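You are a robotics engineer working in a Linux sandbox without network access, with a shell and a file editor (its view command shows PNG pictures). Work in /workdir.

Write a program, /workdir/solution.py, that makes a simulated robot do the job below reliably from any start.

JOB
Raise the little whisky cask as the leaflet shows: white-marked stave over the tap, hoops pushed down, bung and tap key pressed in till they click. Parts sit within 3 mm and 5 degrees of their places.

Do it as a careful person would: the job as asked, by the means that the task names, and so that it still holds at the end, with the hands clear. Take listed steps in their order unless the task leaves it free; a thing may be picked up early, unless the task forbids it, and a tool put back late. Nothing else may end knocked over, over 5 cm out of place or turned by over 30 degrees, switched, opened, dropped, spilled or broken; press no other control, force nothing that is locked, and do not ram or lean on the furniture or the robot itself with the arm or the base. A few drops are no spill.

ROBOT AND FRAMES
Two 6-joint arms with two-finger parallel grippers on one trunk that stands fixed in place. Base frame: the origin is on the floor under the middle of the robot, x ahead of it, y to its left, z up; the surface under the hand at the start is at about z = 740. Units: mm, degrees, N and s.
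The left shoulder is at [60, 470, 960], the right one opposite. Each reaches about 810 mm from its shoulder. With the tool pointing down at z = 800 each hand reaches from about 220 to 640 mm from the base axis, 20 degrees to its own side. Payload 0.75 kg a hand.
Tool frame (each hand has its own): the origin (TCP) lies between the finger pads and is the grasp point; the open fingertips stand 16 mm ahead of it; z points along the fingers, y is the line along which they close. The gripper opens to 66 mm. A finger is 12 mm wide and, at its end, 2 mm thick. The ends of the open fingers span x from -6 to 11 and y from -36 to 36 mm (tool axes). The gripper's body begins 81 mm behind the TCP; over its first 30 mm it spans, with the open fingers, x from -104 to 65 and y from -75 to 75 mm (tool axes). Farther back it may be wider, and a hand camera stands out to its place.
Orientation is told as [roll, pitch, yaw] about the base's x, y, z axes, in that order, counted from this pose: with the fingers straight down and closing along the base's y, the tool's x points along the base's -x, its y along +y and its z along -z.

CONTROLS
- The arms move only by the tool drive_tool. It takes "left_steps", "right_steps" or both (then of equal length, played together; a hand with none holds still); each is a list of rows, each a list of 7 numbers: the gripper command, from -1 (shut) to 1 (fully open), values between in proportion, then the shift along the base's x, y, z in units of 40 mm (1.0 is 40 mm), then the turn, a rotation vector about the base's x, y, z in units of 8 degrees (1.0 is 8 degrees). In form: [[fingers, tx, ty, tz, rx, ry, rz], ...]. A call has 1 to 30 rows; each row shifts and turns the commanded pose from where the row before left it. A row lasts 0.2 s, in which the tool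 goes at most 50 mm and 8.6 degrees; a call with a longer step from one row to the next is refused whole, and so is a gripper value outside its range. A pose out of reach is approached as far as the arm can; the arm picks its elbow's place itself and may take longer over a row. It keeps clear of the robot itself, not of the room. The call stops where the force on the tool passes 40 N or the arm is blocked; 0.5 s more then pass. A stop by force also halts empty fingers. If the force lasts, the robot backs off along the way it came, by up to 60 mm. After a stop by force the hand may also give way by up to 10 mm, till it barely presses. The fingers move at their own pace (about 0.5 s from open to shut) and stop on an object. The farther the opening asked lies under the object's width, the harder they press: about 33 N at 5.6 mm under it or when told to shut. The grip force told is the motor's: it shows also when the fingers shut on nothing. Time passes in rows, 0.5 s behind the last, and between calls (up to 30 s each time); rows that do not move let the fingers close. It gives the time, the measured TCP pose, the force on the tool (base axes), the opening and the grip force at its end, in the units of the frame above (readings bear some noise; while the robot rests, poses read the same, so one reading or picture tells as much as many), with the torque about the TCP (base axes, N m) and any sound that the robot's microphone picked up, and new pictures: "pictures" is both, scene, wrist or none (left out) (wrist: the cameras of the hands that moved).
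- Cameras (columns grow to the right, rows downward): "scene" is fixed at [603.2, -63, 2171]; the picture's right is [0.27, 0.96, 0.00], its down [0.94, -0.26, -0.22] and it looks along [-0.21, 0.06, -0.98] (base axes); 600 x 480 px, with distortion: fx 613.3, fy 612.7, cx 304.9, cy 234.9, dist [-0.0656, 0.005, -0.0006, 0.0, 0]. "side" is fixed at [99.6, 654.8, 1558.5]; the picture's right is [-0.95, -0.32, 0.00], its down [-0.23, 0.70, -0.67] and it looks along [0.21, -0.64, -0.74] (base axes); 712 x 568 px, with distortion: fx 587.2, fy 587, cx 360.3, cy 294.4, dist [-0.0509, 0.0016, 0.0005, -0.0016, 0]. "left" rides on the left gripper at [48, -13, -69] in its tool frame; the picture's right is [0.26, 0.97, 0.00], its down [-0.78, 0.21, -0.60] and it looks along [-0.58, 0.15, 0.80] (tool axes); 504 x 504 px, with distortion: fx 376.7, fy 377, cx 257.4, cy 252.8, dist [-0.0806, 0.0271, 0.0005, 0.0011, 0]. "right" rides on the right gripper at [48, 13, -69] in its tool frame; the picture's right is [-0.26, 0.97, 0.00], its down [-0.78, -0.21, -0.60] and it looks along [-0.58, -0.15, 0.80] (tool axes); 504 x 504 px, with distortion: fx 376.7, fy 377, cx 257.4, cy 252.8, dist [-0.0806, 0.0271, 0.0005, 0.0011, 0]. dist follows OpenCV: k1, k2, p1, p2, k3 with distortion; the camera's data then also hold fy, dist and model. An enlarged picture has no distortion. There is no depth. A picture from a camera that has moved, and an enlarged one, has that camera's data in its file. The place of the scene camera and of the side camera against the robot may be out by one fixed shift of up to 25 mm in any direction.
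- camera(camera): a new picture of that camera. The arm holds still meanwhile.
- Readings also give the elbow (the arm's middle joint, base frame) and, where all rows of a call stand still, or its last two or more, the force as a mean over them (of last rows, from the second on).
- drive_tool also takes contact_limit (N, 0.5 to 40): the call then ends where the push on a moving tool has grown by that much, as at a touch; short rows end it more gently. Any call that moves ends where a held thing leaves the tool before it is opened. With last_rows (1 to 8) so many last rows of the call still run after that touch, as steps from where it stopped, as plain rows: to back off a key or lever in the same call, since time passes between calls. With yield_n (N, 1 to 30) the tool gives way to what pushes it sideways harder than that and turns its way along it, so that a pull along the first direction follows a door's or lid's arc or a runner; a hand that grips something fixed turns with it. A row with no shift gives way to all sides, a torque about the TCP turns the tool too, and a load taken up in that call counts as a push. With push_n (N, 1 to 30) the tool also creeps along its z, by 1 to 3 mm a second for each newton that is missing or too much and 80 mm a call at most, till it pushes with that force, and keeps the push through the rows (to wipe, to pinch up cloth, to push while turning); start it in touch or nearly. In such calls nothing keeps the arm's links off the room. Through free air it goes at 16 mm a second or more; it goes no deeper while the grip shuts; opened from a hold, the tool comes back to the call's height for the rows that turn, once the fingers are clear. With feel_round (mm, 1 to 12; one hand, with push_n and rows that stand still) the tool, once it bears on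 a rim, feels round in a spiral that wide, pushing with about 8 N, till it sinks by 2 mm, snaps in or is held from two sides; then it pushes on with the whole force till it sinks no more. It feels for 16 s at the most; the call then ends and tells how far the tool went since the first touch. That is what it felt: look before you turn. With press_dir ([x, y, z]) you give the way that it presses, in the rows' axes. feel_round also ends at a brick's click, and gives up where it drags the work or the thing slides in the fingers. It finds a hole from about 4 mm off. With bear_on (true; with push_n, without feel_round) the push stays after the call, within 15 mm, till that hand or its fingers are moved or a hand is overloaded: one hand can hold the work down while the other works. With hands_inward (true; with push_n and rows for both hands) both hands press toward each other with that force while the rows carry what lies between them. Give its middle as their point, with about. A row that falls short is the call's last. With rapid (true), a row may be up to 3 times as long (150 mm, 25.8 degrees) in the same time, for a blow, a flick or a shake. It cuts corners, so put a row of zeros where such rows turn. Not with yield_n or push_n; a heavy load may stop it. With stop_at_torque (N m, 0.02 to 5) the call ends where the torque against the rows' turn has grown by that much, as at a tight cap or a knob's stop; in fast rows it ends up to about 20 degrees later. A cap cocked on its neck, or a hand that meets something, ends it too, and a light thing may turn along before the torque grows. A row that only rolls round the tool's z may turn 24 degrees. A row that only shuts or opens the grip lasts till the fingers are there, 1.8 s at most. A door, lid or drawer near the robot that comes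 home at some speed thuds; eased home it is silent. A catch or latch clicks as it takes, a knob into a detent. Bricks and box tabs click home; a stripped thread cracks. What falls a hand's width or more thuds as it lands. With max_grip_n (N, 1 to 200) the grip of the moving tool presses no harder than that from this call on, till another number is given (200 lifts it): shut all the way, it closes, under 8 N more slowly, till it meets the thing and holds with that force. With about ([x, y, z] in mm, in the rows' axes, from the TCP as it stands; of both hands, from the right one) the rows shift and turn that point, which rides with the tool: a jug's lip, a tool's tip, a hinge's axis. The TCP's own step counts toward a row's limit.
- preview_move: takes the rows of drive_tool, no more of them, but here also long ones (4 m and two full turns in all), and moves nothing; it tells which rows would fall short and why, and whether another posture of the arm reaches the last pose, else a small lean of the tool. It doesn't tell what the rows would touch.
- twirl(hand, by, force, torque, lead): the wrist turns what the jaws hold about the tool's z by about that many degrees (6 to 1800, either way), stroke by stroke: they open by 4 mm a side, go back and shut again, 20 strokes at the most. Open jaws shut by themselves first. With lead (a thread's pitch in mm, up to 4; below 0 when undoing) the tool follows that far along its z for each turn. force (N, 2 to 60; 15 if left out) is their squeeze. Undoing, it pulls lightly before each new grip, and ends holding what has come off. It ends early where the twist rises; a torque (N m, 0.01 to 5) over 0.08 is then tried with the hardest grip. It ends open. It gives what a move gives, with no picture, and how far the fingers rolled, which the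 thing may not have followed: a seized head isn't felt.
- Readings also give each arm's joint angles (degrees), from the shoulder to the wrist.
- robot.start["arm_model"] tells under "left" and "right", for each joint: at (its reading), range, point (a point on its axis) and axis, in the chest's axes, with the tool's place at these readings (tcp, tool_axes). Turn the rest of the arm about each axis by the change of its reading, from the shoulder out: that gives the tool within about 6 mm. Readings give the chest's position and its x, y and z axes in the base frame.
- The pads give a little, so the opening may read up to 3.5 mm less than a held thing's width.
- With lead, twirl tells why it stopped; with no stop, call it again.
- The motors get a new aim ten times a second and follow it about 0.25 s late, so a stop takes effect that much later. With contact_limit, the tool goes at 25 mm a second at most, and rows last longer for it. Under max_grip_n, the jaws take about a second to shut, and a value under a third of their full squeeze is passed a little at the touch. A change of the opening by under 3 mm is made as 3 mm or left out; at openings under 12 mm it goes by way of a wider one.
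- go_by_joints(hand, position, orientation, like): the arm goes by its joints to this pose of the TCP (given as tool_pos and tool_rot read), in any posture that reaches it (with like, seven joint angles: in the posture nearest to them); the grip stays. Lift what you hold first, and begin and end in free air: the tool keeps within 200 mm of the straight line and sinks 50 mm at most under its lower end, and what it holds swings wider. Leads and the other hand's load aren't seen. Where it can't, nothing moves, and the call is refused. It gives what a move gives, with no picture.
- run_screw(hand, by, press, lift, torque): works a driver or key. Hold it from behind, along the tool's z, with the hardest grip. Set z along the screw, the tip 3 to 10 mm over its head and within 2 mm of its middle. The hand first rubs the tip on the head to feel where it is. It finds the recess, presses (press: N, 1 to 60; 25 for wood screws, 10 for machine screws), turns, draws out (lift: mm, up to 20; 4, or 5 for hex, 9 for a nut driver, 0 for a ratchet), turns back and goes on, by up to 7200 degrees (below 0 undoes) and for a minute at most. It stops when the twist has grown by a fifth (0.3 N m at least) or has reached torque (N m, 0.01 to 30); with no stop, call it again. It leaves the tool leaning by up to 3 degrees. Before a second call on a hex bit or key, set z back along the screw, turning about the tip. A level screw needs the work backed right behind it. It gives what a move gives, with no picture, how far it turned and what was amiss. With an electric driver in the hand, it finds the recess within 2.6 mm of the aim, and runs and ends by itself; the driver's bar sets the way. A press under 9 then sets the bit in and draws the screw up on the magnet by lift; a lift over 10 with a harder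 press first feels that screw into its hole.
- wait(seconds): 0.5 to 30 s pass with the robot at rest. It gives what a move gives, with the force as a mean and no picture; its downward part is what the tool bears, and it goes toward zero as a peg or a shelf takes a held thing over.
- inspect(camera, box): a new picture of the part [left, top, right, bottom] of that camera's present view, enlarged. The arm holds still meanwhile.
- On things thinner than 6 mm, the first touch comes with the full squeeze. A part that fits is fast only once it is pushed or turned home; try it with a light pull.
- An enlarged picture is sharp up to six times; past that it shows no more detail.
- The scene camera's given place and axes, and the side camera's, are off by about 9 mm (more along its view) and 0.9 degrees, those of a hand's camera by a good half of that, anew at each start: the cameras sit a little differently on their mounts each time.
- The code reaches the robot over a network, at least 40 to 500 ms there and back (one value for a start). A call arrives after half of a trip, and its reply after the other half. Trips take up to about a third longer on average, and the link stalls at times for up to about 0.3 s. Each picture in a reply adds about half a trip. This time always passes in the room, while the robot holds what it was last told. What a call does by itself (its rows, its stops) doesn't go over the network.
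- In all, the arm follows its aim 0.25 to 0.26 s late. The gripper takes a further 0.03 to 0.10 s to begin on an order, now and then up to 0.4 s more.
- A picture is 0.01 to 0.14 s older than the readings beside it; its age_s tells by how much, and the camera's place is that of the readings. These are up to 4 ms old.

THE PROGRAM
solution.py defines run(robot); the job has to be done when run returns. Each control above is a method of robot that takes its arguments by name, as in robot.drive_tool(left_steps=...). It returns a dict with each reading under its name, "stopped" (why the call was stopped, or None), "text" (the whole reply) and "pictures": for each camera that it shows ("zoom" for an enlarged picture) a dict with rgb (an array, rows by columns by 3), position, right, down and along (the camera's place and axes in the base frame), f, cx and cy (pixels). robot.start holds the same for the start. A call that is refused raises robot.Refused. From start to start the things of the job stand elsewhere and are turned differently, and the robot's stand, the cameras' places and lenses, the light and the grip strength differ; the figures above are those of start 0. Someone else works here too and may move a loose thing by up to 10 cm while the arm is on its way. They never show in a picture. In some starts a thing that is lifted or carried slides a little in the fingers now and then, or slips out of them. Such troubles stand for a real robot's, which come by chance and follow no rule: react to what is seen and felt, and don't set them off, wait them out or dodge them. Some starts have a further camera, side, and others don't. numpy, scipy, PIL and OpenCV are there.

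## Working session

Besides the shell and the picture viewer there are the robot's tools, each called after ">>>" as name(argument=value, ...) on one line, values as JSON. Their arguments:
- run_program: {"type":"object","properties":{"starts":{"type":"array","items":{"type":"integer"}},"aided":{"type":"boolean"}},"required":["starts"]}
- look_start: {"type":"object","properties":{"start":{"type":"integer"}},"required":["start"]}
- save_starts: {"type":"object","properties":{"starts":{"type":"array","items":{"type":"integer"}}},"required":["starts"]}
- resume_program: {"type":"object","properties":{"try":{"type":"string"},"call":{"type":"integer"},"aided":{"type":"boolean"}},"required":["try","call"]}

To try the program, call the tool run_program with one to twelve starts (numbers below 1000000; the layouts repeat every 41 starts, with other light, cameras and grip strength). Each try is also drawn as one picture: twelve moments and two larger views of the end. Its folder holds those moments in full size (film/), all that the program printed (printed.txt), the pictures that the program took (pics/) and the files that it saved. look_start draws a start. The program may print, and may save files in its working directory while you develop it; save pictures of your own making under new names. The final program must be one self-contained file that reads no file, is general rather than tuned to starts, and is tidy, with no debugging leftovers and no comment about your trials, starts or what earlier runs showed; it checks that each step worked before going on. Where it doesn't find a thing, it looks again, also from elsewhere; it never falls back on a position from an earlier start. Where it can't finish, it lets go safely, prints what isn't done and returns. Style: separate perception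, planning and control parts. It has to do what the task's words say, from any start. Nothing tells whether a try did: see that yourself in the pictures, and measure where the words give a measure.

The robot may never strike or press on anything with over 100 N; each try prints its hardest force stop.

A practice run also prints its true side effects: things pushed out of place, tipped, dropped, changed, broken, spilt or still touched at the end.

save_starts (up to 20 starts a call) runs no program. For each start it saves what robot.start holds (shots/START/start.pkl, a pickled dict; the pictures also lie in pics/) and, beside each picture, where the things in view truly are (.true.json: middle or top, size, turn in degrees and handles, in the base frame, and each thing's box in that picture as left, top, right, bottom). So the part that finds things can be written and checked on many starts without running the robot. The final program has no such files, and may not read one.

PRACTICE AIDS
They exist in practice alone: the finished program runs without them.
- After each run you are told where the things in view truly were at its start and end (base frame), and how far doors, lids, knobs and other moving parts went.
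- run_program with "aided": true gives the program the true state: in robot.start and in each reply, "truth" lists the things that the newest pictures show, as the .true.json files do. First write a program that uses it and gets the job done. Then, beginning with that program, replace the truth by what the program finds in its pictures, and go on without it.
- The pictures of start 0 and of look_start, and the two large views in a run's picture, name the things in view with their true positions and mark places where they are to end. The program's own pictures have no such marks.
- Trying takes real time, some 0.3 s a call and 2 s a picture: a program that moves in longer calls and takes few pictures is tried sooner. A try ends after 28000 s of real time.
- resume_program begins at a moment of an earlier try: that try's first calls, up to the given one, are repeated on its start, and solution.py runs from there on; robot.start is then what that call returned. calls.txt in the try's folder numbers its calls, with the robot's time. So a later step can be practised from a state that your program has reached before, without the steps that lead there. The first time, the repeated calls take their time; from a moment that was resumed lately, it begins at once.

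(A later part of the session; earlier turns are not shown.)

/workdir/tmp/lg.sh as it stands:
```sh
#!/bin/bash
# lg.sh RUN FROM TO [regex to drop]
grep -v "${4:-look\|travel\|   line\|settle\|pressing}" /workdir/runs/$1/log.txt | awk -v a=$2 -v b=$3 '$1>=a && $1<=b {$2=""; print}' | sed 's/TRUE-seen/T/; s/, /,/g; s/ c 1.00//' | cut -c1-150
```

```bash
cd /workdir && cat build.sh; ls -la src; cat src/70_job.py
```

```text
#!/bin/bash
# ./build.sh [dev]
cd /workdir; cat src/[0-9]*.py > solution.py
if [ "$1" = dev ]; then cat src/dev_trace.py >> solution.py; fi
python3 -m py_compile solution.py && wc -l solution.py
total 172
drwxr-xr-x  2 agent agent  4096 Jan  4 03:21 .
drwxr-xr-x 10 agent agent  4096 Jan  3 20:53 ..
-rw-r--r--  1 agent agent  7440 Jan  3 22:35 10_geometry.py
-rw-r--r--  1 agent agent 14601 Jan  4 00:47 20_shapes.py
-rw-r--r--  1 agent agent  8759 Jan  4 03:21 25_world.py
-rw-r--r--  1 agent agent 16079 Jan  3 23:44 30_pictures.py
-rw-r--r--  1 agent agent  6163 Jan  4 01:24 35_calibration.py
-rw-r--r--  1 agent agent 12975 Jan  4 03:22 40_things.py
-rw-r--r--  1 agent agent  4936 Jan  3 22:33 50_paths.py
-rw-r--r--  1 agent agent 15679 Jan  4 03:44 55_routes.py
-rw-r--r--  1 agent agent  6384 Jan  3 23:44 57_views.py
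-rw-r--r--  1 agent agent  7663 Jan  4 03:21 60_servo.py
-rw-r--r--  1 agent agent 11652 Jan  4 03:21 65_hands.py
-rw-r--r--  1 agent agent  8453 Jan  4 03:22 67_lookout.py
-rw-r--r--  1 agent agent  8291 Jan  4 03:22 70_job.py
-rw-r--r--  1 agent agent  8492 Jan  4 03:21 dev_trace.py
# ======================================================================================
# The job
# ======================================================================================

class Cooper:
    def __init__(self, robot):
        self.world = World(robot.start)
        self.hands = {arm: Hand(robot, self.world, arm) for arm in self.world.arms}
        for arm, hand in self.hands.items():
            hand.partner = self.hands[self.world.other(arm)]
        self.lookout = Lookout(self.world, list(self.hands.values()))
        self.marked, self.order = None, []
        world = self.world
        self.to_do = [("finding the cask's stand", self.get_bearings), ("finding the parts", self.find_parts),
                      ("raising the staves", self.raise_staves), ("closing the ring", self.close_ring)]
        self.to_do += [("fitting the " + hoop.name, functools.partial(self.fit_hoop, hoop)) for hoop in world.hoops]
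        self.to_do += [("pressing in the " + thing.name, functools.partial(self.press_in, thing))
                       for thing in (world.lid, world.bung, world.key)]

    def get_bearings(self):
        left, right = self.hands.values()
        left.find_the_bench(USUAL_STAND)
        right.find_the_bench(left.arm.stand)
        shots = right.calibrate() + left.calibrate()
        self.marked = self.lookout.find_marked_stave(shots)
        self.marked.looks = PAINTED_STAVE
        self.lookout.measure_leaflet(shots)

    def find_parts(self):
        world = self.world
        self.lookout.search_table([world.lid, *world.hoops, world.bung, world.key], world.arms[0].tool.t)
        self.order = stave_order(world, self.marked)

    def set_down(self, hand, station):
        """Bring the held thing to a station, with a look at the grip before each try."""
        thing = hand.arm.held
        hand.reach(station.above[0] @ hand.arm.grip)
        for misses in range(6):
            hand.feel()
            if not self.lookout.check_grip(hand) and thing.shape in HOOPS:
                raise Mishap(f"the {thing.name} does not show in the fingers")
            way = varied(self.world, thing, station, misses)
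            if hand.lower(way):
                return
            hand.lift(way)
        raise Mishap(f"the {thing.name} does not go down")

    def transfer(self, thing, move):
        """Take a thing and put it at the move's end; if that fails, put it back."""
        hand, thing.pose = self.hands[move.arm], move.start.pose
        if thing.on_table:
            hand.partner.park()
        try:
            hand.take(thing, move.grip)
            if not hand.lift(move.start) and not self.lookout.check_grip(hand):
                raise Mishap(f"the {thing.name} has caught on something")
            self.set_down(hand, move.end)
            if thing.shape is HOOPS[-1] and not thing.on_table:
                hand.wedge_hoop(move.grip.opening)
        except Mishap:
            thing.failed_grips.append((move.arm, move.start.pose @ move.grip.pose))
            with contextlib.suppress(Mishap):
                if move.arm.held:
                    hand.feel()
                    hand.reach(move.start.above[0] @ move.arm.grip)
                    hand.lower(move.start)
            raise
        finally:
            hand.let_go(move.grip.opening)

    def bring(self, thing, anew=False):
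        """Carry a thing to its home, move by move, and see where it is after each."""
        if thing.pose is None:
            self.lookout.find(thing, thing.home)
        for _ in range(9):
            if thing.has_arrived() and not anew:
                return
            moves, anew = route_home(self.world, thing, self.world.arms), False
            if not moves:
                self.lookout.find(thing, thing.pose)
                raise Mishap(f"the {thing.name} is out of reach")
            move = moves[0]
            try:
                self.transfer(thing, move)
            except Mishap as mishap:
                print("Trying again:", mishap)
                self.lookout.find(thing, move.start.pose, move.end.pose)
            else:
                if thing.shape is not STAVE or not self.look_after_stave(self.hands[move.arm], thing):
                    self.lookout.find(thing, move.end.pose, move.start.pose)
        raise Mishap(f"the {thing.name} did not get to its place")

    def look_after_stave(self, hand, stave):
        """See how a stave and its neighbours stand once it is let go; False if it does not show."""
        shots = [hand.look()]
        for other in self.world.staves:
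            if other is not stave and other.pose and length(other.pose.t - stave.pose.t) < 45:
                self.lookout.update(shots, other)
        return self.lookout.update(shots, stave)

    def lean_in(self, staves):
        """Push those of the staves onto the liner that stand off it; whether there were any."""
        loose = [stave for stave in staves if stave.stands_off() > 2.5]
        for stave in loose:
            push = leaning_push(self.world, stave)
            if push is None:
                self.bring(stave, anew=True)
            else:
                self.hands[push.arm].push_in(push)
                stave.pose = stave.home
        return bool(loose)

    def raise_staves(self):
        raised = []
        for stave, place in self.order:
            stave.home = stave_seat(place)
            self.bring(stave)
            raised.append(stave)
            with contextlib.suppress(Mishap):
                self.lean_in(raised)

    def close_ring(self):
        staves = self.world.staves
        for _ in range(4):
            self.lookout.measure_ring(staves)
            astray = [stave for stave in staves if not stave.has_arrived()]
            for stave in astray:
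                self.bring(stave)
            if not self.lean_in(staves) and not astray:
                return
        raise Mishap("not all staves lean on the liner")

    def fit_hoop(self, hoop):
        """Drop the hoop over the staves, then drive it down from its highest side, again and again."""
        futile = []
        for _ in range(16):
            self.bring(hoop, anew=len(futile) % 2 == 1 and hoop.over_the_staves().max() > -0.5)
            push = None if hoop.is_home() or hoop.is_home(0.7, 3.9) else driving_push(self.world, hoop, futile)
            if push is None:
                break
            before = hoop.pose
            with contextlib.suppress(Mishap):
                self.hands[push.arm].push_down(push)
            self.lookout.find(hoop, before)
            futile = futile + [push] if length(before.step_to(hoop.pose)[2:5]) < 1 else []
        if not hoop.is_home(2.6, 4.6):
            raise Mishap(f"the {hoop.name} does not go down to its place")

    def press_in(self, thing):
        """Set a thing in its hole, then take it anew from above and press it home."""
        for force in (30, 34, 36, 36, 36):
            self.bring(thing)
            if thing.is_home() and (self.world.clicked or thing.shape is LID):
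                self.world.clicked = False
                return
            move = pressing_move(self.world, thing)
            if move is None:
                raise Mishap(f"no hand gets to the {thing.name}")
            hand, thing.pose = self.hands[move.arm], move.start.pose
            try:
                hand.take(thing, move.grip)
                hand.press_home(move.end.pose, force)
            except Mishap as mishap:
                print("Trying again:", mishap)
                thing.failed_grips.append((move.arm, move.start.pose @ move.grip.pose))
            hand.let_go(move.grip.opening)
            self.lookout.find(thing, thing.pose)
        raise Mishap(f"the {thing.name} does not go home")

    def work(self):
        setbacks = 0
        while self.to_do:
            try:
                self.to_do[0][1]()
                del self.to_do[0]
                setbacks = 0
            except Mishap as mishap:
                setbacks += 1
                if setbacks == 3:
                    print(f"Stopped, as {mishap}. Not done: {', '.join(name for name, _ in self.to_do)}.")
                    break
        for hand in self.hands.values():
            hand.park()


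def run(robot):
    Cooper(robot).work()
```

```bash
cd /workdir && tmp/lg.sh 026_start54 338 374 'XXXX'; grep -n "stave5>6" runs/026_start54/log.txt | head -8 | cut -c1-170; cat tmp/d1.py; timeout 200 python3 tmp/d1.py 026_start54 345 400 500
```

```text
339  look left True miss 0.2 doubt 0.2
339  at_rest stave2>8 1 sup 0.94 n 35 home[1.1,-0.1,-0.0,-0.0,0.0,-0.1]
339  TAKE left stave8>7 grip 32 slant 15 [11.0,283.9,5.0] yaw 0 tilt 0
340  travel left err [-0.4,-1.1,-1.6] q [-11,38,62,-1,97,-8]
341  look left True miss 0.1 doubt 0.3
341  at_rest stave8>7 1 sup 0.80 n 46 [11.0,283.9,5.0] yaw 0 tilt 0
343  line left err [0.1,-0.2,-0.9] F [0.8,-0.3,1.3] w 19.8
343  settle err [0.1,-0.2,-0.9,-0.1,-0.1,-0.1]
344  shut 7.8
345  line left err [0.1,0.0,-0.1] F [0.1,0.1,-2.0] w 7.8
346  travel left err [0.2,-0.5,-0.6] q [-34,47,37,-2,84,-150]
347  look left True miss 0.1 doubt 0.3
349  travel right err [-0.2,0.1,-2.8] q [34,45,56,61,43,133]
350  look right True miss 0.3 doubt 0.5
350  in_fingers 2 sup 0.82 n 80 [0.2,0.2,-1.0,0.1,0.1,0.2]
351  line left err [0.2,0.9,-1.4] F [-0.4,-0.2,0.9] w 7.8
351  settle err [0.2,0.9,-1.4,0.2,-0.0,0.1]
352  line left err [0.7,3.5,1.1] F [9.6,-5.7,1.6] w 7.8
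357  settle err [0.3,-0.1,-0.8,-0.1,-0.1,0.1]
358  line left err [0.7,0.6,0.7] F [9.9,-6.3,1.9] w 7.8
359  line left err [0.7,1.1,0.5] F [2.4,-0.9,4.4] w 7.8
360  line left err [0.1,-0.1,-0.1] F [9.2,-6.4,0.4] w 7.8
360  lowered True [0.3,-0.7,-1.3,-0.2,-0.0,-0.1]
362  line left err [0.5,-1.1,3.3] F [6.3,-4.3,-0.5] w 19.8
364  look left True miss 0.2 doubt 0.2
364  at_rest stave2>8 1 sup 0.71 n 24 home[-0.2,0.1,-0.0,0.1,-0.0,0.6]
364  at_rest stave5>6 1 sup 0.58 n 31 home[-2.9,-0.0,-0.7,7.6,-0.0,-0.0]
364  at_rest stave8>7 1 sup 0.70 n 27 home[-0.1,-0.1,-0.0,0.0,-0.0,0.8]
364  PUSH_IN hook left az 0 slant 35 r 72.6 z 201.6 depth 19.8
365  shut 0.0
366  travel right err [1.4,0.1,0.3] q [0,-40,110,0,85,0]
367  travel left err [-0.8,-0.3,-0.9] q [-43,47,40,27,70,-135]
368  line left err [0.8,0.9,2.7] F [7.2,-6.8,0.6] w 0.0
369  line left err [0.4,-0.7,0.0] F [5.5,-6.7,-0.5] w 0.0
370  line left err [-0.5,0.6,-0.9] F [-6.7,6.5,-2.2] w 0.0
370  TAKE left stave9>9 grip 28 slant 5 [75.0,283.9,5.0] yaw 0 tilt 0
372  TEXT heard: thud
372  travel left err [-1.1,-0.5,1.4] q [-11,44,49,1,94,-8]
373  look left True miss 0.3 doubt 0.3
373  at_rest stave9>9 1 sup 0.96 n 49 [75.0,283.8,5.0] yaw 0 tilt 0
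198: 193  396.0 TAKE left stave5>6 grip 26 slant 0 [75.0, 209.9, 5.0] yaw 0 tilt 0
202: 197  409.9  at_rest stave5>6 1 sup 0.98 n 49 c 1.00 [75.0, 209.8, 5.0] yaw -0 tilt 0 
222: 224  456.4  at_rest stave5>6 1 sup 0.80 n 50 c 1.00 home[53.5, 92.1, 8.1, -0.1, -10.6, 119.7] 
223: 224  456.4 TAKE left stave5>6 grip 97 slant 35 home[53.5, 92.1, 8.1, -0.1, -10.6, 119.7]
227: 229  473.0  at_rest stave5>6 1 sup 0.79 n 29 c 1.00 home[53.4, 91.6, 8.1, -0.0, -10.5, 119.9] 
249: 251  512.4  at_rest stave5>6 1 sup 0.92 n 24 c 1.00 home[0.8, -0.0, -0.0, -0.1, 0.0, -0.1] 
374: 364  705.5  at_rest stave5>6 1 sup 0.58 n 31 c 1.00 home[-2.9, -0.0, -0.7, 7.6, -0.0, -0.0] 
476: 456  877.4  at_rest stave5>6 2 sup 0.29 n 41 c 1.00 BAD home[-0.5, 0.2, -0.0, -0.6, -0.0, 0.0] 
exec(open('/workdir/tmp/dev.py').read())
run,lo,hi=sys.argv[1],int(sys.argv[2]),int(sys.argv[3])
S=shots_of(run,lo,hi); print([s.n for s in S])
k=int(sys.argv[4]) if len(sys.argv)>4 else 420
montage([small(canvas(s),k) for s in S][:12],min(len(S),3 if len(S)<=6 else 4))
[347, 350, 364, 373, 381, 384, 397]
```

```bash
cd /workdir && cat src/25_world.py src/67_lookout.py
```

```text
# ======================================================================================
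# What is known of the bench and the arms
# ======================================================================================
# The bench's frame has its origin on the table under the cask's axis; the tap points along -x.

BASE_POSE = standing(0, 0, 0, 180)
RACK_POSE = standing(11.0, 135.9, 0)
HOLDER_POSE = standing(-15.6, -305.6, 0)
FIXTURES = [(BASE, BASE_POSE), (RACK, RACK_POSE), (HOLDER, HOLDER_POSE)]
FIXTURE_SOLIDS = [solid.placed(pose) for shape, pose in FIXTURES for solid in shape.solids]
USUAL_STAND = standing(-400, 0, -TABLE)
TABLE_CORNER = np.array([-196.0, -366.0])
LOOSE_LAYER = block(-900, 900, -900, 900, -200, 42)
# The neighbouring work on the table, the wall lamps to the right and to the left, and the wall.
KEEP_OUT = [block(-160, 700, 395, 1200, 0, 150), block(120, 700, -500, -315, 365, 560), block(145, 700, 335, 900, 415, 620),
            block(420, 900, -900, 1200, 0, 900)]
PLATE = block(-500, 117, -700, 700, -400, -126.5)
LEAFLET_WIDTH = 425.0
LIMB = drum(45, -30, 330, sides=8)
BALLS_PER_LIMB = 7
ARM_BASE_RADIUS = 130.0
LEAN = 5.0
CASK_TOP = 202.3


def stave_seat(place, lift=0.0, out=0.0, lean=LEAN):
    """A stave's pose at one of the twelve places, counted from the tap; lift goes along the liner."""
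    inner_edge = Pose(about_x(-lean), (0, -BASE.FOOT_APOTHEM - out + lift * np.tan(LEAN * RAD), BASE.FLOOR + lift))
    return standing(0, 0, 0, 270 + 30 * place) @ inner_edge @ Pose(t=(0, -STAVE.THICKNESS / 2, 0))


def leaflet_solid(width):
    return Solid([(x, y, z) for y in (-width / 2, width / 2) for x, z in ((-6, 0), (150, 330), (300, 330), (300, 0))])


def alike(shape, pose):
    """The poses that look the same as this one."""
    return [pose @ Pose(about_z(angle)) for angle in range(0, 360, shape.period)]


def table_grid(spacing):
    return grid(np.arange(-200, 265, spacing), np.arange(-372, 405, spacing), [0])


def cask_radius(z):
    return 66.03 - (z - BASE.FLOOR) * np.tan(LEAN * RAD)


def groove_place(pose):
    """The place at which a stave with this pose stands, or None if it is not at the groove."""
    if length(pose.t[:2]) < 80 and pose.t[2] > 50 and pose.R[2, 2] > 0.9:
        return round((azimuth_of(pose.t) - 180) / 30) % 12
    return None


class Thing:
    """A loose part and the pose in which it is to end.  Its pose is None while nobody knows where it is."""

    def __init__(self, name, shape, home=None, pose=None):
        self.name, self.shape, self.home, self.pose = name, shape, home, pose
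        self.looks, self.sure, self.failed_grips = shape, pose is not None, []

    @property
    def centre(self):
        return self.pose(self.shape.skin.mean(0))

    @property
    def on_table(self):
        return self.centre[2] < 45

    def has_arrived(self):
        """Whether it is at its home, but for being pushed the last of the way."""
        offset = self.home.local(self.pose.t)
        if self.shape is STAVE:
            return groove_place(self.pose) is not None and abs(offset[0]) < 3.5 and length(offset[1:]) < 5
        if self.shape in HOOPS:
            rim = self.over_the_staves()
            return length(offset[:2]) < (12 if rim.max() < 1.5 else 1.6) and not self.on_table and rim.mean() < -0.8
        return length(offset[:2]) < 4 and abs(offset[2]) < (3 if self.shape is LID else 14) and self.pose.R[2, 2] > 0.98

    def over_the_staves(self):
        """How high points of a hoop's lower edge are over the staves' tops."""
        return self.pose(circle(self.shape.radius, 0, 12)[:, :3])[:, 2] - CASK_TOP

    def stands_off(self):
        """How far a stave's upper part is from the liner."""
        return STAVE.CHEST[1] - self.home.local(self.pose(STAVE.CHEST))[1]

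    def is_home(self, height=1.5, angle=3.3):
        """Whether it sits at its place, with something to spare."""
        offset = self.home.inverse() @ self.pose
        twist = abs(wrap(azimuth_of(offset.R[:, 0]), 180)) if self.shape is KEY else 0
        return self.has_arrived() and offset.t[2] < height and max(twist, angle_between(offset.R[:, 2], EZ)) < angle

    def solids(self):
        return [] if self.pose is None else [solid.placed(self.pose) for solid in self.shape.solids]


class Arm:
    """One arm: its readings, what it holds, and the calibration that turns readings into true poses."""

    def __init__(self, hand, start):
        self.hand, self.chain = hand, Chain(hand, start)
        self.offsets, self.mount, self.stand = np.zeros(6), Pose(), USUAL_STAND
        self.held, self.grip = None, None
        self.read(start)

    def read(self, reply):
        told = self.chain.joints_of(reply[self.hand + "_joint angles"])
        pose = pose_from_reading(reply[self.hand + "_tool_pos"], reply[self.hand + "_tool_rot"])
        J, weights = self.chain.jacobian(told), np.array([0.1, 0.1, 0.1, 1, 1, 1])
        self.q = told + np.linalg.solve(J.T * weights @ J + np.eye(6), J.T * weights @ self.chain.tool(told).step_to(pose))
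        self.width = reply[self.hand + "_gripper_width"]
        if self.held:
            self.held.pose = self.tool @ self.grip.inverse()

    @property
    def tool(self):
        return self.tool_at(self.q)

    def tool_at(self, q):
        return self.stand @ self.chain.tool(q + self.offsets)

    def jacobian(self, point=(0, 0, 0)):
        """The step over the bench of a point of the tool's frame, for one degree of each joint."""
        return np.kron(np.eye(2), self.stand.R) @ self.chain.jacobian(self.q + self.offsets, self.stand.local(self.tool(point)))

    def joints_for(self, tool, spare=0.0):
        """The readings that go with a tool pose; not numbers unless all joints have that much to spare."""
        q = self.chain.solve(self.stand.inverse() @ tool) - self.offsets
        usable = ((q > JOINT_LOW + spare) & (q < JOINT_HIGH - spare)).all(-1, keepdims=True)
        return np.where(usable, q, np.nan)

    def balls(self, q, width, load=()):
        """Centres and radii of balls that stand for the arm, the hand and points that it carries."""
        tool, joints, _ = self.chain.links(q + self.offsets)
        hand = np.vstack([hand_balls(round(width)), np.c_[np.reshape(load, (-1, 3)), np.zeros(len(load))]])
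        share = np.linspace(0, 1, BALLS_PER_LIMB)[:, None]
        limbs = [joints[..., [a], :] * (1 - share) + joints[..., [a + 1], :] * share for a in (1, 2)]
        centres = np.concatenate([tool(hand[:, :3])] + limbs, -2)
        return self.stand(centres), np.r_[hand[:, 3], np.full(2 * BALLS_PER_LIMB, 42.0)]

    def plate_gap(self, q):
        """How far the hand keeps from the plate that the arms stand on, as the robot itself reckons it."""
        balls = hand_balls(30)[hand_balls(30)[:, 3] > 0]
        return (PLATE.gap(self.chain.tool(q)(balls[:, :3]) - self.chain.shoulder * (1, 0, 1)) - balls[:, 3]).min(-1)

    def solids(self):
        """The hand and the limbs, as far as they hide things."""
        joints = self.stand(self.chain.links(self.q + self.offsets)[1])
        limbs = [LIMB.placed(Pose(axes_from(joints[a + 1] - joints[a], (0.1, 1, 0.2)), joints[a])) for a in (1, 2)]
        return limbs + [solid.placed(self.tool) for solid in hand_solids(round(self.width))]


class World:
    """The arms and the parts.  A grip is the tool's pose in the frame of the thing it holds."""

    def __init__(self, start):
        self.arms = [Arm(hand, start) for hand in HANDS]
        self.staves = [Thing("stave", STAVE, pose=RACK_POSE @ RACK.slot(index)) for index in range(12)]
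        self.hoops = [Thing(size + " hoop", shape, standing(0, 0, z))
                      for size, shape, z in zip(("large", "medium", "small"), HOOPS, (95.7, 135.7, 175.5))]
        self.lid = Thing("lid", LID, standing(0, 0, CASK_TOP - LID.UNDERSIDE))
        self.bung = Thing("bung", BUNG, self.lid.home.shifted((LID.TOP - BUNG.SHANK + 1.2) * EZ))
        self.key = Thing("tap key", KEY, standing(-BASE.TAP_X, 0, BASE.TAP_TOP - KEY.SHANK, 90))
        self.loose = self.hoops + [self.lid, self.bung, self.key]
        self.things = self.staves + self.loose
        self.leaflet = leaflet_solid(720).placed(standing(195, 0, 0))
        self.clicked = False

    def other(self, arm):
        return self.arms[1 - self.arms.index(arm)]

    def shoulders(self):
        return np.array([arm.stand(arm.chain.shoulder) for arm in self.arms])

    def solids(self, without=()):
        left, right = self.shoulders()
        plate = PLATE.placed(Pose(axes_from(EZ, left - right), (left + right) / 2))
        parts = [solid for thing in self.things if thing not in without for solid in thing.solids()]
        return FIXTURE_SOLIDS + [plate, self.leaflet] + parts


# ======================================================================================
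# Control: taking the cameras to where they see things
# ======================================================================================

class Lookout:
    def __init__(self, world, hands):
        self.world, self.hands = world, hands

    def view(self, points, distances, elevations, without=(), dislike=lambda eyes: 0):
        """A shot of these points by the empty hand that has the better view."""
        options = []
        for hand in self.hands:
            if not hand.arm.held:
                busy = hand.partner.arm.held is not None
                solids = self.world.solids(without) + (hand.partner.arm.solids() if busy else [])
                options.append((*best_view(hand.room(shy=busy), points, solids, distances, elevations, dislike), hand))
        _, q, hand = min(options, key=lambda option: option[0])
        if q is None:
            raise Mishap("no camera gets a view")
        hand.move(q)
        hand.servo.open_to(66)
        return hand.look()

    def two_views(self, points, distances, elevations, without=(), earlier=()):
        """Shots of these points from sides that lie well apart, and not from where the earlier ones were taken."""
        shots, centre = [], points.mean(0)

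        def dislike(eyes):
            return (sum(900 * unit(eyes[:, :2] - centre[:2]) @ unit(shot.pose.t[:2] - centre[:2]) for shot in shots)
                    + sameness(eyes, [*shots, *earlier]))

        for _ in range(2):
            shots.append(self.view(points, distances, elevations, without, dislike))
        return shots

    def find_marked_stave(self, shots):
        """The stave whose top is plainly the palest, in these shots or in further ones."""
        staves = self.world.staves
        for _ in range(4):
            pallor = [whiteness(shots, stave) for stave in staves]
            if max(pallor) > max(1.25 * sorted(pallor)[-2], 0.55):
                return staves[np.argmax(pallor)]
            shots = self.two_views(np.array([stave.pose(STAVE.LENGTH * EZ) for stave in staves]), (270, 340), (55, 70), staves, shots)
        raise Mishap("the white-marked stave was not found")

    def measure_leaflet(self, shots):
        """See where the leaflet stands; till that is known, the arms keep off the whole back of the table."""
        foot = find_leaflet(shots)
        if foot is None:
            with contextlib.suppress(Mishap):
                foot = find_leaflet([self.view(grid([170], (y - 80, y + 80), [5]), (350, 420), (55, 70)) for y in (-200, -40, 120)] + shots)
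        if foot is not None:
            self.world.leaflet = leaflet_solid(LEAFLET_WIDTH + 30).placed(foot)

    def check_grip(self, hand):
        """See with both cameras how the held thing sits in the fingers; False if it does not show there."""
        arm, thing = hand.arm, hand.arm.held
        shots = [hand.look()]

        def dislike(eyes):
            return (1200 * (1 - np.abs(unit(eyes - thing.centre) @ arm.tool.R[:, 0 if thing.shape in HOOPS else 1]))
                    + sameness(eyes, shots[-1:]))

        for _ in range(2):
            with contextlib.suppress(Mishap):
                shots.append(self.view(thing.pose(thing.shape.skin[::3]), view_distances(thing.shape), (10, 25, 40, 55), [thing], dislike))
            sighting = in_the_fingers(shots, arm, self.world.solids([thing]))
            if sighting.good:
                thing.pose, arm.grip = sighting.pose, sighting.pose.inverse() @ arm.tool
                return True
        return False

    def measure(self, thing):
        """The best sighting, from two sides and if need be from two more, where a thing is believed to rest."""
        elevations, shots, best = (55, 70, 85) if thing.on_table else (20, 30, 45), (), Sighting(None)
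        for _ in range(2):
            shots = self.two_views(thing.pose(thing.shape.skin[::3]), view_distances(thing.shape), elevations, [thing], shots)
            sighting = at_rest(shots, thing, self.world.solids([thing]))
            if sighting.plain:
                return sighting
            best = best_of([best, sighting])
        return best

    def measure_ring(self, staves):
        """Look down on the staves in the groove, and more closely at those that cannot be made out."""
        shots = self.two_views(circle(50, CASK_TOP + 1, 12)[:, :3], (210, 250, 300), (50, 62))
        for stave in [stave for stave in staves if not self.update(shots, stave)]:
            self.find(stave, stave.pose)

    def update(self, shots, thing):
        sighting = at_rest(shots, thing, self.world.solids([thing]))
        if sighting.good:
            thing.pose = sighting.pose
        return sighting.good

    def search_table(self, things, near):
        """Look over the table, always where there is most hope, till these things are found."""
        for thing in things:
            thing.pose = None
        spots = table_grid(20) + 8 * EZ
        spots = spots[np.min([solid.gap(spots) for solid in self.world.solids()], axis=0) > 10]
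        hope, patches, shots = np.exp(-np.linalg.norm(spots - near, axis=1) / 400), cdist(spots, spots) < 130, []
        for _ in range(30):
            missing = [thing for thing in things if thing.pose is None]
            if not missing:
                break
            patch = patches[(patches @ hope).argmax()]
            patch = patch & (hope > 0.4 * hope[patch].max())
            hope[patch] *= 0.5
            with contextlib.suppress(Mishap):
                shot = self.view(spots[patch][::3], (300, 350, 400, 450), (55, 70, 85), dislike=lambda eyes: sameness(eyes, shots))
                shots.append(shot)
                self.pick_out(shot, missing)
                hope[shot.shows(spots[:, None] + circle(18, 0, 4)[:, :3]).all(1) & (cdist(spots, [shot.pose.t])[:, 0] < 480)
                     & unhidden(spots, shot.pose.t, self.world.solids(self.world.loose) + shot.blockers, 6)] *= 0.1

    def pick_out(self, shot, things):
        """Whatever in this shot looks like one of the things gets a closer look."""
        for thing in things:
            others, may_lean = self.world.solids(), len(things) == 1 and thing.shape in (*HOOPS, LID)
            known = [other.pose.t for other in self.world.things if other.pose]
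            guesses = scan_table(shot, thing.shape, others) if thing.pose is None else []
            likely = best_of(on_the_table([shot], thing.shape, guess, others, 3) for guess in guesses if cdist([guess.t], known).min() > 12)
            if may_lean and likely.pose and likely.quality < 0.6:
                likely = best_of([likely, propped_up([shot], thing.shape, likely.pose, others)])
            if likely.quality < 0.42 or likely.contrast < 0.3:
                continue
            points = likely.pose(thing.shape.skin[::3])
            closer = self.view(points, view_distances(thing.shape), (55, 70, 85), dislike=lambda eyes: sameness(eyes, [shot]))
            rivals = [rival for rival in things if rival.pose is None and (rival is thing or {rival.shape, thing.shape} <= {*HOOPS})]
            found = {rival: best_of(on_the_table([closer], rival.shape, guess, others, 4)
                                    for guess in [likely.pose] + scan_table(closer, rival.shape, others)
                                    if length(guess.t - likely.pose.t) < 60) for rival in rivals}
            best = max(found, key=lambda rival: found[rival].quality)
            if may_lean and (found[best].quality < 0.6 or found[best].pose.t[2] > 2):
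                found[best] = propped_up([shot, closer], best.shape, likely.pose, others)
            if found[best].quality > 0.6 and found[best].count > 45 and found[best].contrast > 0.35:
                best.pose = found[best].pose

    def find(self, thing, *poses):
        """Find a resting thing: in one of the poses in which it may be, or else somewhere on the table."""
        best = Sighting(None)
        for pose in poses:
            thing.pose = pose
            sighting = self.measure(thing)
            if sighting.plain:
                thing.pose = sighting.pose
                return
            best = best_of([best, sighting])
        self.search_table([thing], poses[0].t)
        if thing.pose is None and not best.good:
            raise Mishap(f"the {thing.name} was not found")
        thing.pose = thing.pose or best.pose
```

View /workdir/tmp/a.png

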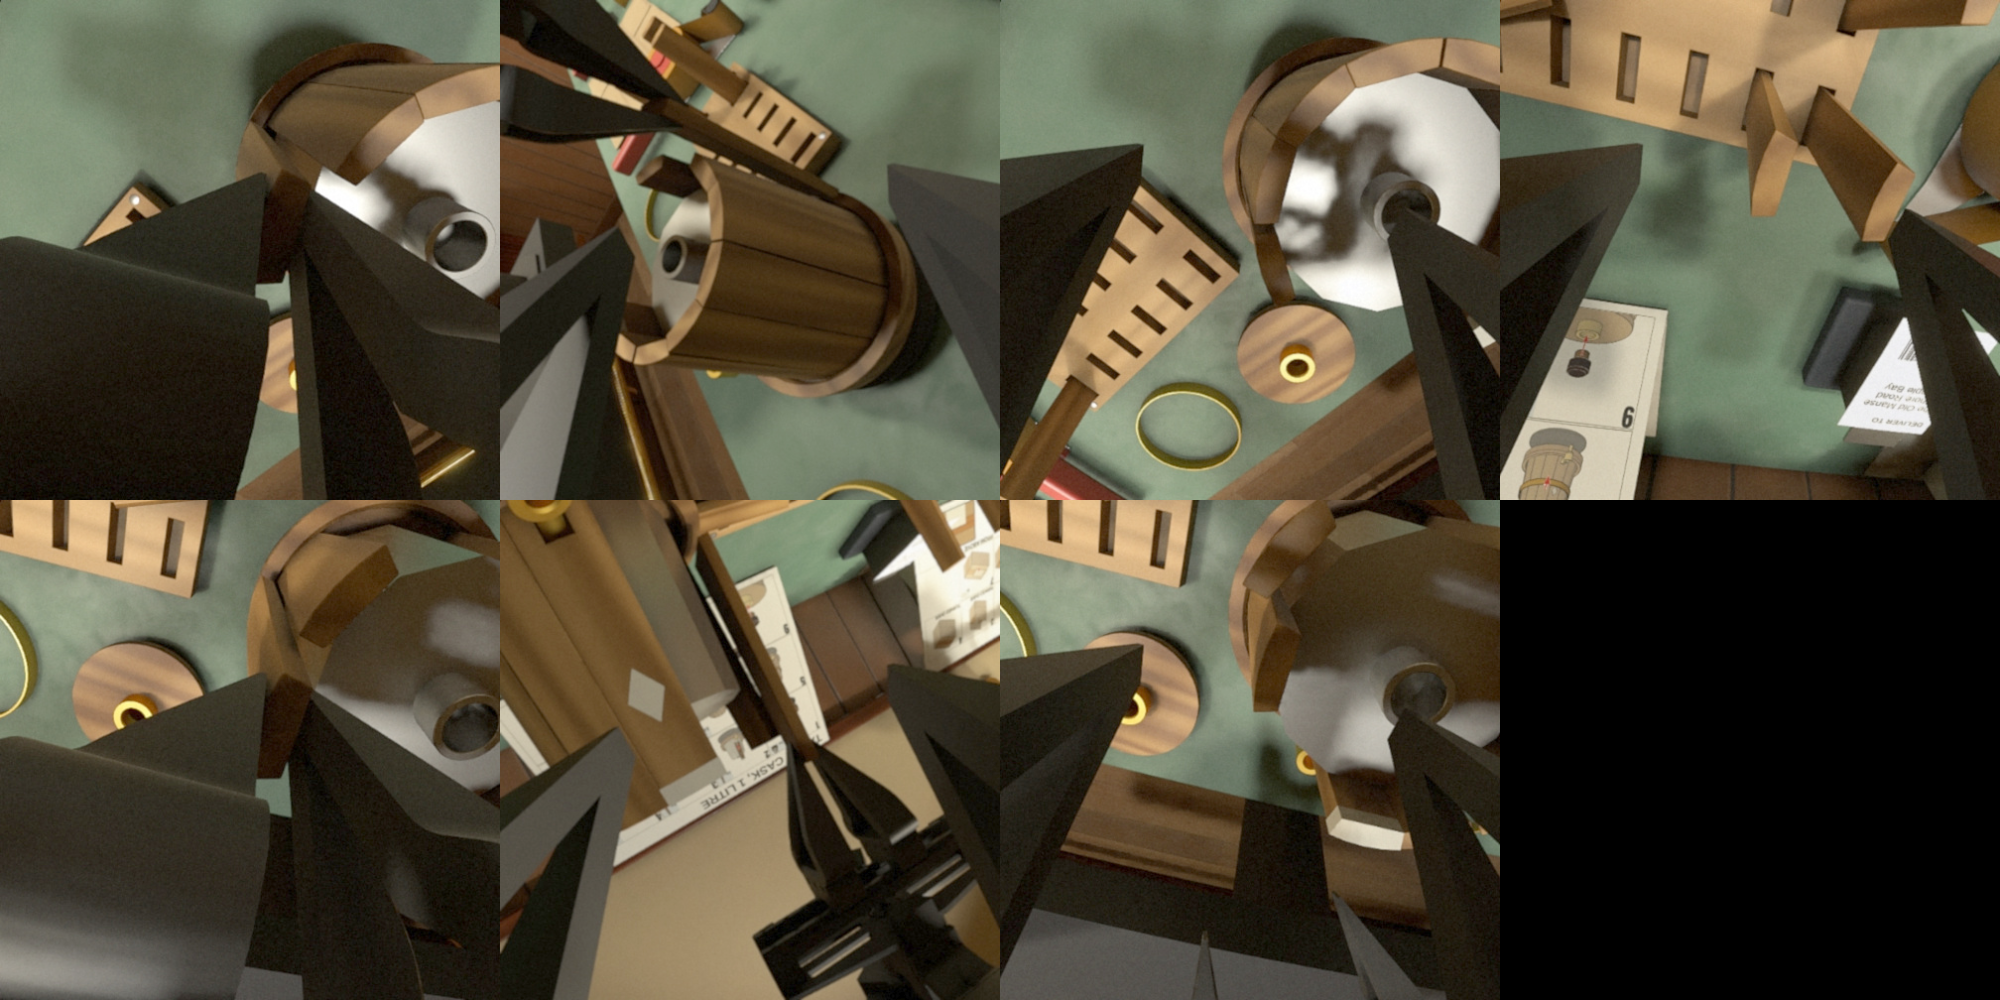

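```bash
cd /workdir && cat src/65_hands.py src/57_views.py
```

```text
# ======================================================================================
# Control: what one hand can do
# ======================================================================================

PARKED = np.array([0, -40, 110, 0, 85, 0.0])
FIRST_LOOKS = [(0, 0), (-20, -130), (0, 140), (120, 40), (-70, 30), (80, -220), (60, 250), (0, -60), (0, 70)]


class Hand:
    """An arm with its servo and its camera.  Every look at the bench also refines its calibration."""

    def __init__(self, robot, world, arm):
        self.world, self.arm, self.partner, self.width_held = world, arm, None, 0.0
        self.servo, self.calibration, self.first_looks = Servo(robot, world, arm), Calibration(arm), collections.deque(FIRST_LOOKS)
        self.calibration.see_fingers(Shot(robot.start["pictures"][arm.hand]))

    def shoot(self):
        arm = self.arm
        self.servo.call("camera", camera=arm.hand)
        shot = Shot(self.servo.reply["pictures"][arm.hand])
        shot.pose, shot.blockers = arm.tool @ arm.mount, self.partner.arm.solids()
        cover_fingers(shot, arm.tool, arm.width)
        return shot

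    def sight(self, shot):
        """Tie a shot to the bench by the things whose places are sure; False if too little shows."""
        sure = [(thing.looks, thing.pose) for thing in self.world.things if thing.sure]
        others = [solid for thing in self.world.things if not thing.sure for solid in thing.solids()]
        doubt = float(np.clip(self.calibration.doubt(self.arm.q)[0], 1.0, 12))
        told = shot.pose
        fit = locate_camera(shot, FIXTURES + sure, others, [doubt] * 3 + [doubt / 3] * 3, 50 if doubt > 2.5 else 8)
        if fit.support < (0.68 if doubt > 2.5 else 0.5) or (fit.support - 0.25) * np.sqrt(fit.count) < 3:
            shot.pose = told
            return False
        self.calibration.see_bench(shot.pose, fit.information)
        return True

    def look(self):
        shot = self.shoot()
        self.sight(shot)
        return shot

    def room(self, shy=True):
        arm = self.arm
        load = arm.grip.local(arm.held.shape.skin) if arm.held else ()
        solids = self.world.solids([arm.held]) + [LOOSE_LAYER]
        return Room(arm, solids, arm.width, load, self.partner.arm if shy else None)

    def move(self, q, speed=170):
        """To a posture through free air; the other hand makes way if it has to."""
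        if not np.isfinite(q).all():
            raise Mishap("a pose is out of reach")
        path = find_path(self.room(shy=False), self.arm.q, q)
        if path is None:
            raise Mishap("there is no free way")
        corners = [self.arm.q] + path
        passed = np.vstack([between(a, b, 25) for a, b in zip(corners, path)])
        if (self.room().at(passed, 25) < self.room(shy=False).at(passed, 25)).any():
            if not self.partner.arm.held and min(travel(self.partner.arm.q, PARKED), travel(q, PARKED)) > 60:
                self.partner.move(PARKED)
            path = find_path(self.room(), self.arm.q, q)
            if path is None:
                raise Mishap("the other arm is in the way")
        self.servo.go(path, speed)

    def park(self):
        with contextlib.suppress(Mishap):
            self.move(PARKED)

    def reach(self, tool):
        self.move(self.arm.joints_for(tool))

    def find_the_bench(self, stand):
        """Look about from high over the table's near edge till the cask's stand shows."""
        arm = self.arm
        for x, y in list(self.first_looks):
            self.first_looks.rotate(-1)
            self.calibration.begin_anew(stand)
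            postures = view_postures(arm, (x, y, 130), (350, 390, 430), (45, 55, 65, 75))
            tools = arm.chain.tool(postures)
            faults = np.maximum(TABLE + 380 - tools.t[:, 2], 0) + np.maximum(tools.t[:, 0] - 340, 0)
            costs = travel(postures, arm.q) + 50 * faults + 2000 * tools.R[:, 2, 2] + 3 * np.linalg.norm(arm.stand(tools.t) - (x, y, 130), axis=1)
            self.move(postures[costs.argmin()])
            shot = self.shoot()
            if len(self.calibration.mounts) < 3:
                self.calibration.see_fingers(Shot(self.servo.reply["pictures"][arm.hand]))
            shot.pose, shot.blockers = arm.tool @ arm.mount, []
            bench = find_bench(shot, self.world.staves)
            if bench is not None:
                arm.stand, shot.pose = bench.inverse() @ arm.stand, bench.inverse() @ shot.pose
                if self.sight(shot):
                    return
        raise Mishap("the cask's stand was not found")

    def calibrate(self):
        """Look at the bench from the postures that the calibration knows least about; the shots taken."""
        arm, dice, shots, misses = self.arm, np.random.default_rng(1), [], 0
        for _ in range(14):
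            postures = view_postures(arm, (10, 40, 120), (270, 340), (45, 60, 75))
            postures = postures[(arm.tool_at(postures).R[:, 2, 2] < -0.6) & (np.abs(postures[:, 3]) < 70)]
            postures = dice.permutation(postures)[:500]
            postures = postures[self.room(shy=False).at(postures) > 30]
            doubts = self.calibration.doubt(postures)
            if doubts.max(initial=0) < 1.3:
                break
            ways = travel(postures, arm.q)
            self.move(postures[np.argmax(np.minimum(doubts, 6) * (ways > 200) / (1200 + ways))])
            shot = self.shoot()
            if self.sight(shot):
                shots.append(shot)
            elif (misses := misses + 1) == 3:
                raise Mishap("the views of the cask's stand do not agree")
        return shots

    def take(self, thing, grip):
        """Grip a thing where it rests, after a last look at it."""
        arm, servo = self.arm, self.servo
        servo.open_to(66)
        self.reach(standoff(thing.pose @ grip.pose))
        shot, needs_two_views = self.look(), thing.shape in HOOPS and not thing.on_table
        sighting = Sighting(None) if needs_two_views else at_rest([shot], thing, self.world.solids([thing]))
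        if sighting.support > (0.6 if thing.on_table else 0.7) and sighting.count > 12:
            thing.pose = sighting.pose
        elif thing.on_table and sighting.count > 12 and sighting.support < 0.5:
            raise Mishap(f"the {thing.name} is no longer where it was")
        tool = thing.pose @ grip.pose
        servo.open_to(grip.opening)
        if thing.on_table:
            servo.line(tool.shifted(18 * EZ), 60)
            servo.settle(tool.shifted(18 * EZ), 1.2, [PAD], (1, 1, 0.2))
        servo.line(tool, 40)
        if length(arm.tool(PAD) - tool(PAD)) > 7:
            raise Mishap(f"the fingers do not get round the {thing.name}")
        servo.settle(tool, 1.0, [PAD, *grip.pose.local(thing.shape.marks[:1])], (1, 1, 0.9))
        servo.shut()
        thing.sure, self.width_held = False, arm.width if grip.rough else grip.width
        arm.held, arm.grip = thing, seated(thing.pose.inverse() @ arm.tool, grip.pose)
        self.feel()

    def feel(self):
        """Make sure by the opening that the thing is between the fingers."""
        arm = self.arm
        if arm.width < 0.2 or abs(arm.width - self.width_held + 1.5) > 3.5:
            name, arm.held = arm.held.name, None
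            raise Mishap(f"the {name} is not in the fingers")

    def carry(self, pose, speed):
        self.servo.line(pose @ self.arm.grip, speed)
        self.feel()

    def lift(self, station):
        """Bring the held thing up a station's way; False if something holds it back."""
        for pose in station.above[::-1]:
            self.carry(pose, 50)
        return length(self.arm.held.pose.t - station.above[0].t) < 7

    def lower(self, station):
        """Bring the held thing down a station's way; False if something holds it up."""
        arm, thing = self.arm, self.arm.held
        marks = arm.grip.local(thing.shape.marks)
        for pose in station.above:
            self.carry(pose, 30)
            self.servo.settle(pose @ arm.grip, 0.9 if pose is station.above[-1] else 2, marks, (1, 1, 0.4))
        for pose in station.down:
            self.carry(pose.shifted(-1.2 * EZ), 30)
            if thing.pose.t[2] - pose.t[2] > 1.5:
                self.carry(pose.shifted(-2 * EZ), 30)
            if thing.pose.t[2] - pose.t[2] > 3.5:
                return False
        return True

    def wedge_hoop(self, opening):
        """Take a tight hoop anew by its very rim, and press it on till the inner finger nears the staves' tops."""
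        arm, servo, higher = self.arm, self.servo, self.arm.tool.shifted(4 * EZ)
        arm.held = None
        servo.open_to(opening)
        servo.line(higher, 20)
        servo.settle(higher, 0.8, [PAD])
        servo.shut()
        servo.press(-14 * EZ, FINGERTIP, arm.tool(FINGERTIP)[2] - CASK_TOP - 0.5)

    def press_home(self, home, force):
        """Turn the held thing the right way round in its hole and press it down."""
        thing = self.arm.held
        upright = Pose(home.R, (*home.t[:2], thing.pose.t[2]))
        if thing.shape is KEY and angle_between(home.R[:, 0], thing.pose.R[:, 0]) > 1.5:
            self.carry(upright, 20)
        self.servo.press(-force * EZ, PAD, upright.t[2] - home.t[2] + 5)

    def let_go(self, opening):
        arm, servo = self.arm, self.servo
        arm.held = None
        servo.open_to(max(opening, arm.width))
        self.back_off(standoff(arm.tool))
        servo.open_to(66)

    def back_off(self, tool):
        """In a straight line to this pose, or as near to it as the arm gets."""
        arm, servo = self.arm, self.servo
        if np.isfinite(arm.joints_for(tool)).all():
            servo.line(tool, 60)
        else:
            servo.go([arm.q + servo.toward(tool)], 60)

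    @contextlib.contextmanager
    def beside_the_cask(self, push):
        """Bring the shut fingers near the pose of a push, and away again afterwards."""
        waiting = waiting_pose(push, push.tool)
        self.servo.shut()
        self.reach(waiting)
        try:
            yield
        finally:
            self.back_off(waiting)

    def push_in(self, push):
        with self.beside_the_cask(push):
            for way in (5, -push.depth):
                self.servo.line(push.tool.shifted(way * push.outward), 25)

    def push_down(self, push):
        """Press on a hoop's rim.  Staves that stand over it guide the fingers' edge; else it has to miss their tops."""
        servo, tip = self.servo, push.tool.local(push.point)

        def press(inward):
            servo.press(-26 * EZ - inward * push.outward, tip, self.arm.tool(tip)[2] - push.point[2] + push.depth)

        with self.beside_the_cask(push):
            if push.point[2] < GUIDED_BELOW:
                servo.line(push.tool.shifted(4 * EZ + 3 * push.outward), 30)
                servo.settle(push.tool.shifted(4 * EZ + 3 * push.outward), 1.0, [tip], (0.3, 0.3, 1))
                servo.line(push.tool.shifted(3.5 * EZ - 2.5 * push.outward), 25)
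                return press(7)
            above = push.tool.shifted(2.5 * EZ)
            for _ in range(4):
                servo.line(above, 30)
                servo.settle(above, 0.6, [tip], (1, 1, 0.4), tries=7)
                landing = (self.arm.tool(tip) - push.point) @ push.outward
                press(0)
                stop = self.arm.tool(tip)
                if push.kind == BY_END or abs(stop[2] - CASK_TOP) > 1.8:
                    break
                out = max(landing, (stop - push.point) @ push.outward) + 1.0
                above = push.tool.shifted(out * push.outward + (stop[2] - push.point[2] + 3) * EZ)

# ======================================================================================
# Planning: views, and pushes with the fingertips
# ======================================================================================

AIM_RAY = unit([0, -0.25, 1])


def view_postures(arm, centre, distances, elevations):
    """Postures in which the hand's camera looks at a point through the gap of the open fingers."""
    distance, elevation, azimuth, roll = grid(distances, elevations, np.arange(0, 360, 20), np.arange(0, 360, 30)).T
    R = about_z(azimuth) @ about_y(-90 - elevation) @ about_z(roll)
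    cameras = Pose(R @ axes_from(AIM_RAY, EY).T, centre - R[..., 2] * distance[:, None])
    q = arm.joints_for(cameras @ arm.mount.inverse(), 8)
    return q[np.isfinite(q[:, 0])]


def view_distances(shape):
    return np.ptp(shape.skin, axis=0).max() * 0.7 + np.array([130, 180, 250, 330])


def sameness(eyes, shots):
    """A cost for camera places near those of earlier shots."""
    return sum(12 * np.maximum(150 - np.linalg.norm(eyes - shot.pose.t, axis=1), 0) for shot in shots)


def best_view(room, points, solids, distances, elevations, dislike):
    """(cost, posture) for a near view of these points with few of them hidden; dislike rates the camera's places."""
    arm, centre = room.arm, points.mean(0)
    postures = view_postures(arm, centre, distances, elevations)
    if not len(postures):
        return np.inf, None
    eyes = (arm.tool_at(postures) @ arm.mount).t
    costs = 0.5 * travel(postures, arm.q) + 4 * np.linalg.norm(eyes - centre, axis=1) + dislike(eyes)
    costs += 200 * strain(postures) + 8 * np.maximum(np.abs(postures[:, 3]) - 70, 0)
    order = np.argsort(costs)[:700]
    order = order[room.at(postures[order]) > 25]
    order = order[np.sort(np.unique(np.round(eyes[order]), axis=0, return_index=True)[1])][:50]
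    totals = [costs[k] + 2500 * (1 - unhidden(points, eyes[k], solids).mean()) for k in order]
    return (min(totals), postures[order[np.argmin(totals)]]) if totals else (np.inf, None)


Push = collections.namedtuple("Push", "kind cost point outward depth arm tool", defaults=(None, None))
# The shut fingers touch with their very edge, hook over a stave's top, or stand with their end across a hoop's rim.
BY_EDGE, BY_HOOK, BY_END = "edge", "hook", "end"
GUIDED_BELOW = CASK_TOP - 6


def waiting_pose(push, tool):
    out, up = (22, 12) if push.kind == BY_EDGE else (7, 24)
    return tool.shifted(out * push.outward + up * EZ)


def pushing_pose(arm, push, solids):
    """(cost, tool) for the shut fingers to touch a push's point from outside, as steeply as can be."""
    tilts = {BY_EDGE: np.arange(15, 71, 5), BY_HOOK: np.arange(-55, 16, 10), BY_END: np.arange(-5, 36, 10)}[push.kind]
    swivel, tilt, roll = grid(span(75, 15), tilts, np.arange(0, 360, 15)).T
    R = about_z(azimuth_of(push.outward) + swivel) @ about_y(tilt) @ about_z(roll) @ FINGERS_DOWN
    ends, roots = (box_corners(*section) @ R.swapaxes(-1, -2) for section in ((-1.7, 8, -2, 2, 16.4), (-18.9, 17.6, -22.3, 22.3, -31)))
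    if push.kind == BY_HOOK:
        share = (ends[..., 2].min(1, keepdims=True) + 5 - ends[..., 2]) / np.maximum((roots - ends)[..., 2], 1)
        ends = ends + (roots - ends) * share[..., None]
    proud = ends @ push.outward - (ends @ push.outward).min(1, keepdims=True)
    weights = np.exp(-proud * (push.kind != BY_END))[..., None]
    tools = Pose(R, push.point - (ends * weights).sum(1) / weights.sum(1))
    before, after = tools.shifted(4 * push.outward + 6 * EZ), tools.shifted(-3 * push.outward - 12 * EZ)
    postures = arm.joints_for(Pose.stack([before, waiting_pose(push, tools), after]), 5)
    awkward = 10 - np.sort(proud)[:, 2] if push.kind == BY_END else np.sort(proud)[:, 1]
    costs = np.nan_to_num((tilt / 30) ** 2 + 0.3 * awkward + strain(postures).max(0), nan=np.inf)
    order = np.argsort(costs)[:np.isfinite(costs).sum()]
    room = Room(arm, solids, 0)
    for some in np.array_split(order, len(order) // 100 + 1) if len(order) else ():
        free = some[(room.at(postures[0, some], 8) > 2.5) & (room.at(postures[1, some], 20) > 12)]
        if len(free):
            return costs[free[0]], tools[free[0]]
    return np.inf, None


def handiest_push(world, pushes, without):
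    """One of the pushes, with the arm and the tool's pose for it; None if none is within reach."""
    solids, options = world.solids(without) + [LOOSE_LAYER], []
    for push, arm in itertools.product(pushes, world.arms):
        cost, tool = pushing_pose(arm, push, solids)
        if tool is not None:
            options.append(push._replace(cost=push.cost + cost, arm=arm, tool=tool))
    return min(options, key=lambda push: push.cost, default=None)


def leaning_push(world, stave):
    """The push that lays a stave onto the liner: best where the liner backs it, else just over its tipping point."""
    outward, top = unit(stave.home.t * (1, 1, 0)), (0, -STAVE.THICKNESS / 2, STAVE.LENGTH)
    return handiest_push(world, [Push(BY_EDGE, 0, stave.pose(STAVE.CHEST), outward, stave.stands_off() + 4),
                                 Push(BY_HOOK, 6, stave.pose(top), outward, (stave.pose(top) - stave.home(top)) @ outward + 1)], [])


def driving_push(world, hoop, futile):
    """The next push on a hoop's rim.  The hoop rocks: its middle sinks by a third of the push's depth, and its far side rises."""
    above, pushes = hoop.pose.t[2] - hoop.home.t[2], []
    for outward in map(heading, range(0, 360, 30)):
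        across = unit(outward @ hoop.pose.R * (1, 1, 0))
        rim = hoop.pose(across * hoop.shape.top_radius + hoop.shape.HEIGHT * EZ)
        rise = hoop.pose.R[2] @ across * hoop.shape.radius
        hold = CASK_TOP - hoop.pose.t[2] + rise
        depth = min(1.3 * above + 0.75 * rise, 1.6 * (rise + 8), max(3 * hold - 8, 5))
        cost = -0.8 * rise + sum(3 * max(outward @ push.outward, 0) ** 4 for push in futile)
        if rim[2] < GUIDED_BELOW:
            pushes.append(Push(BY_EDGE, cost, cask_radius(rim[2]) * outward + rim[2] * EZ, outward, depth))
        elif rim[2] - CASK_TOP > max(4, depth - 6):
            pushes.append(Push(BY_END, cost, rim - outward, outward, rim[2] - CASK_TOP))
        else:
            pushes.append(Push(BY_EDGE, cost, rim - 0.8 * outward, outward, depth))
    return handiest_push(world, [push for push in pushes if push.depth > 1.5], [hoop])
```

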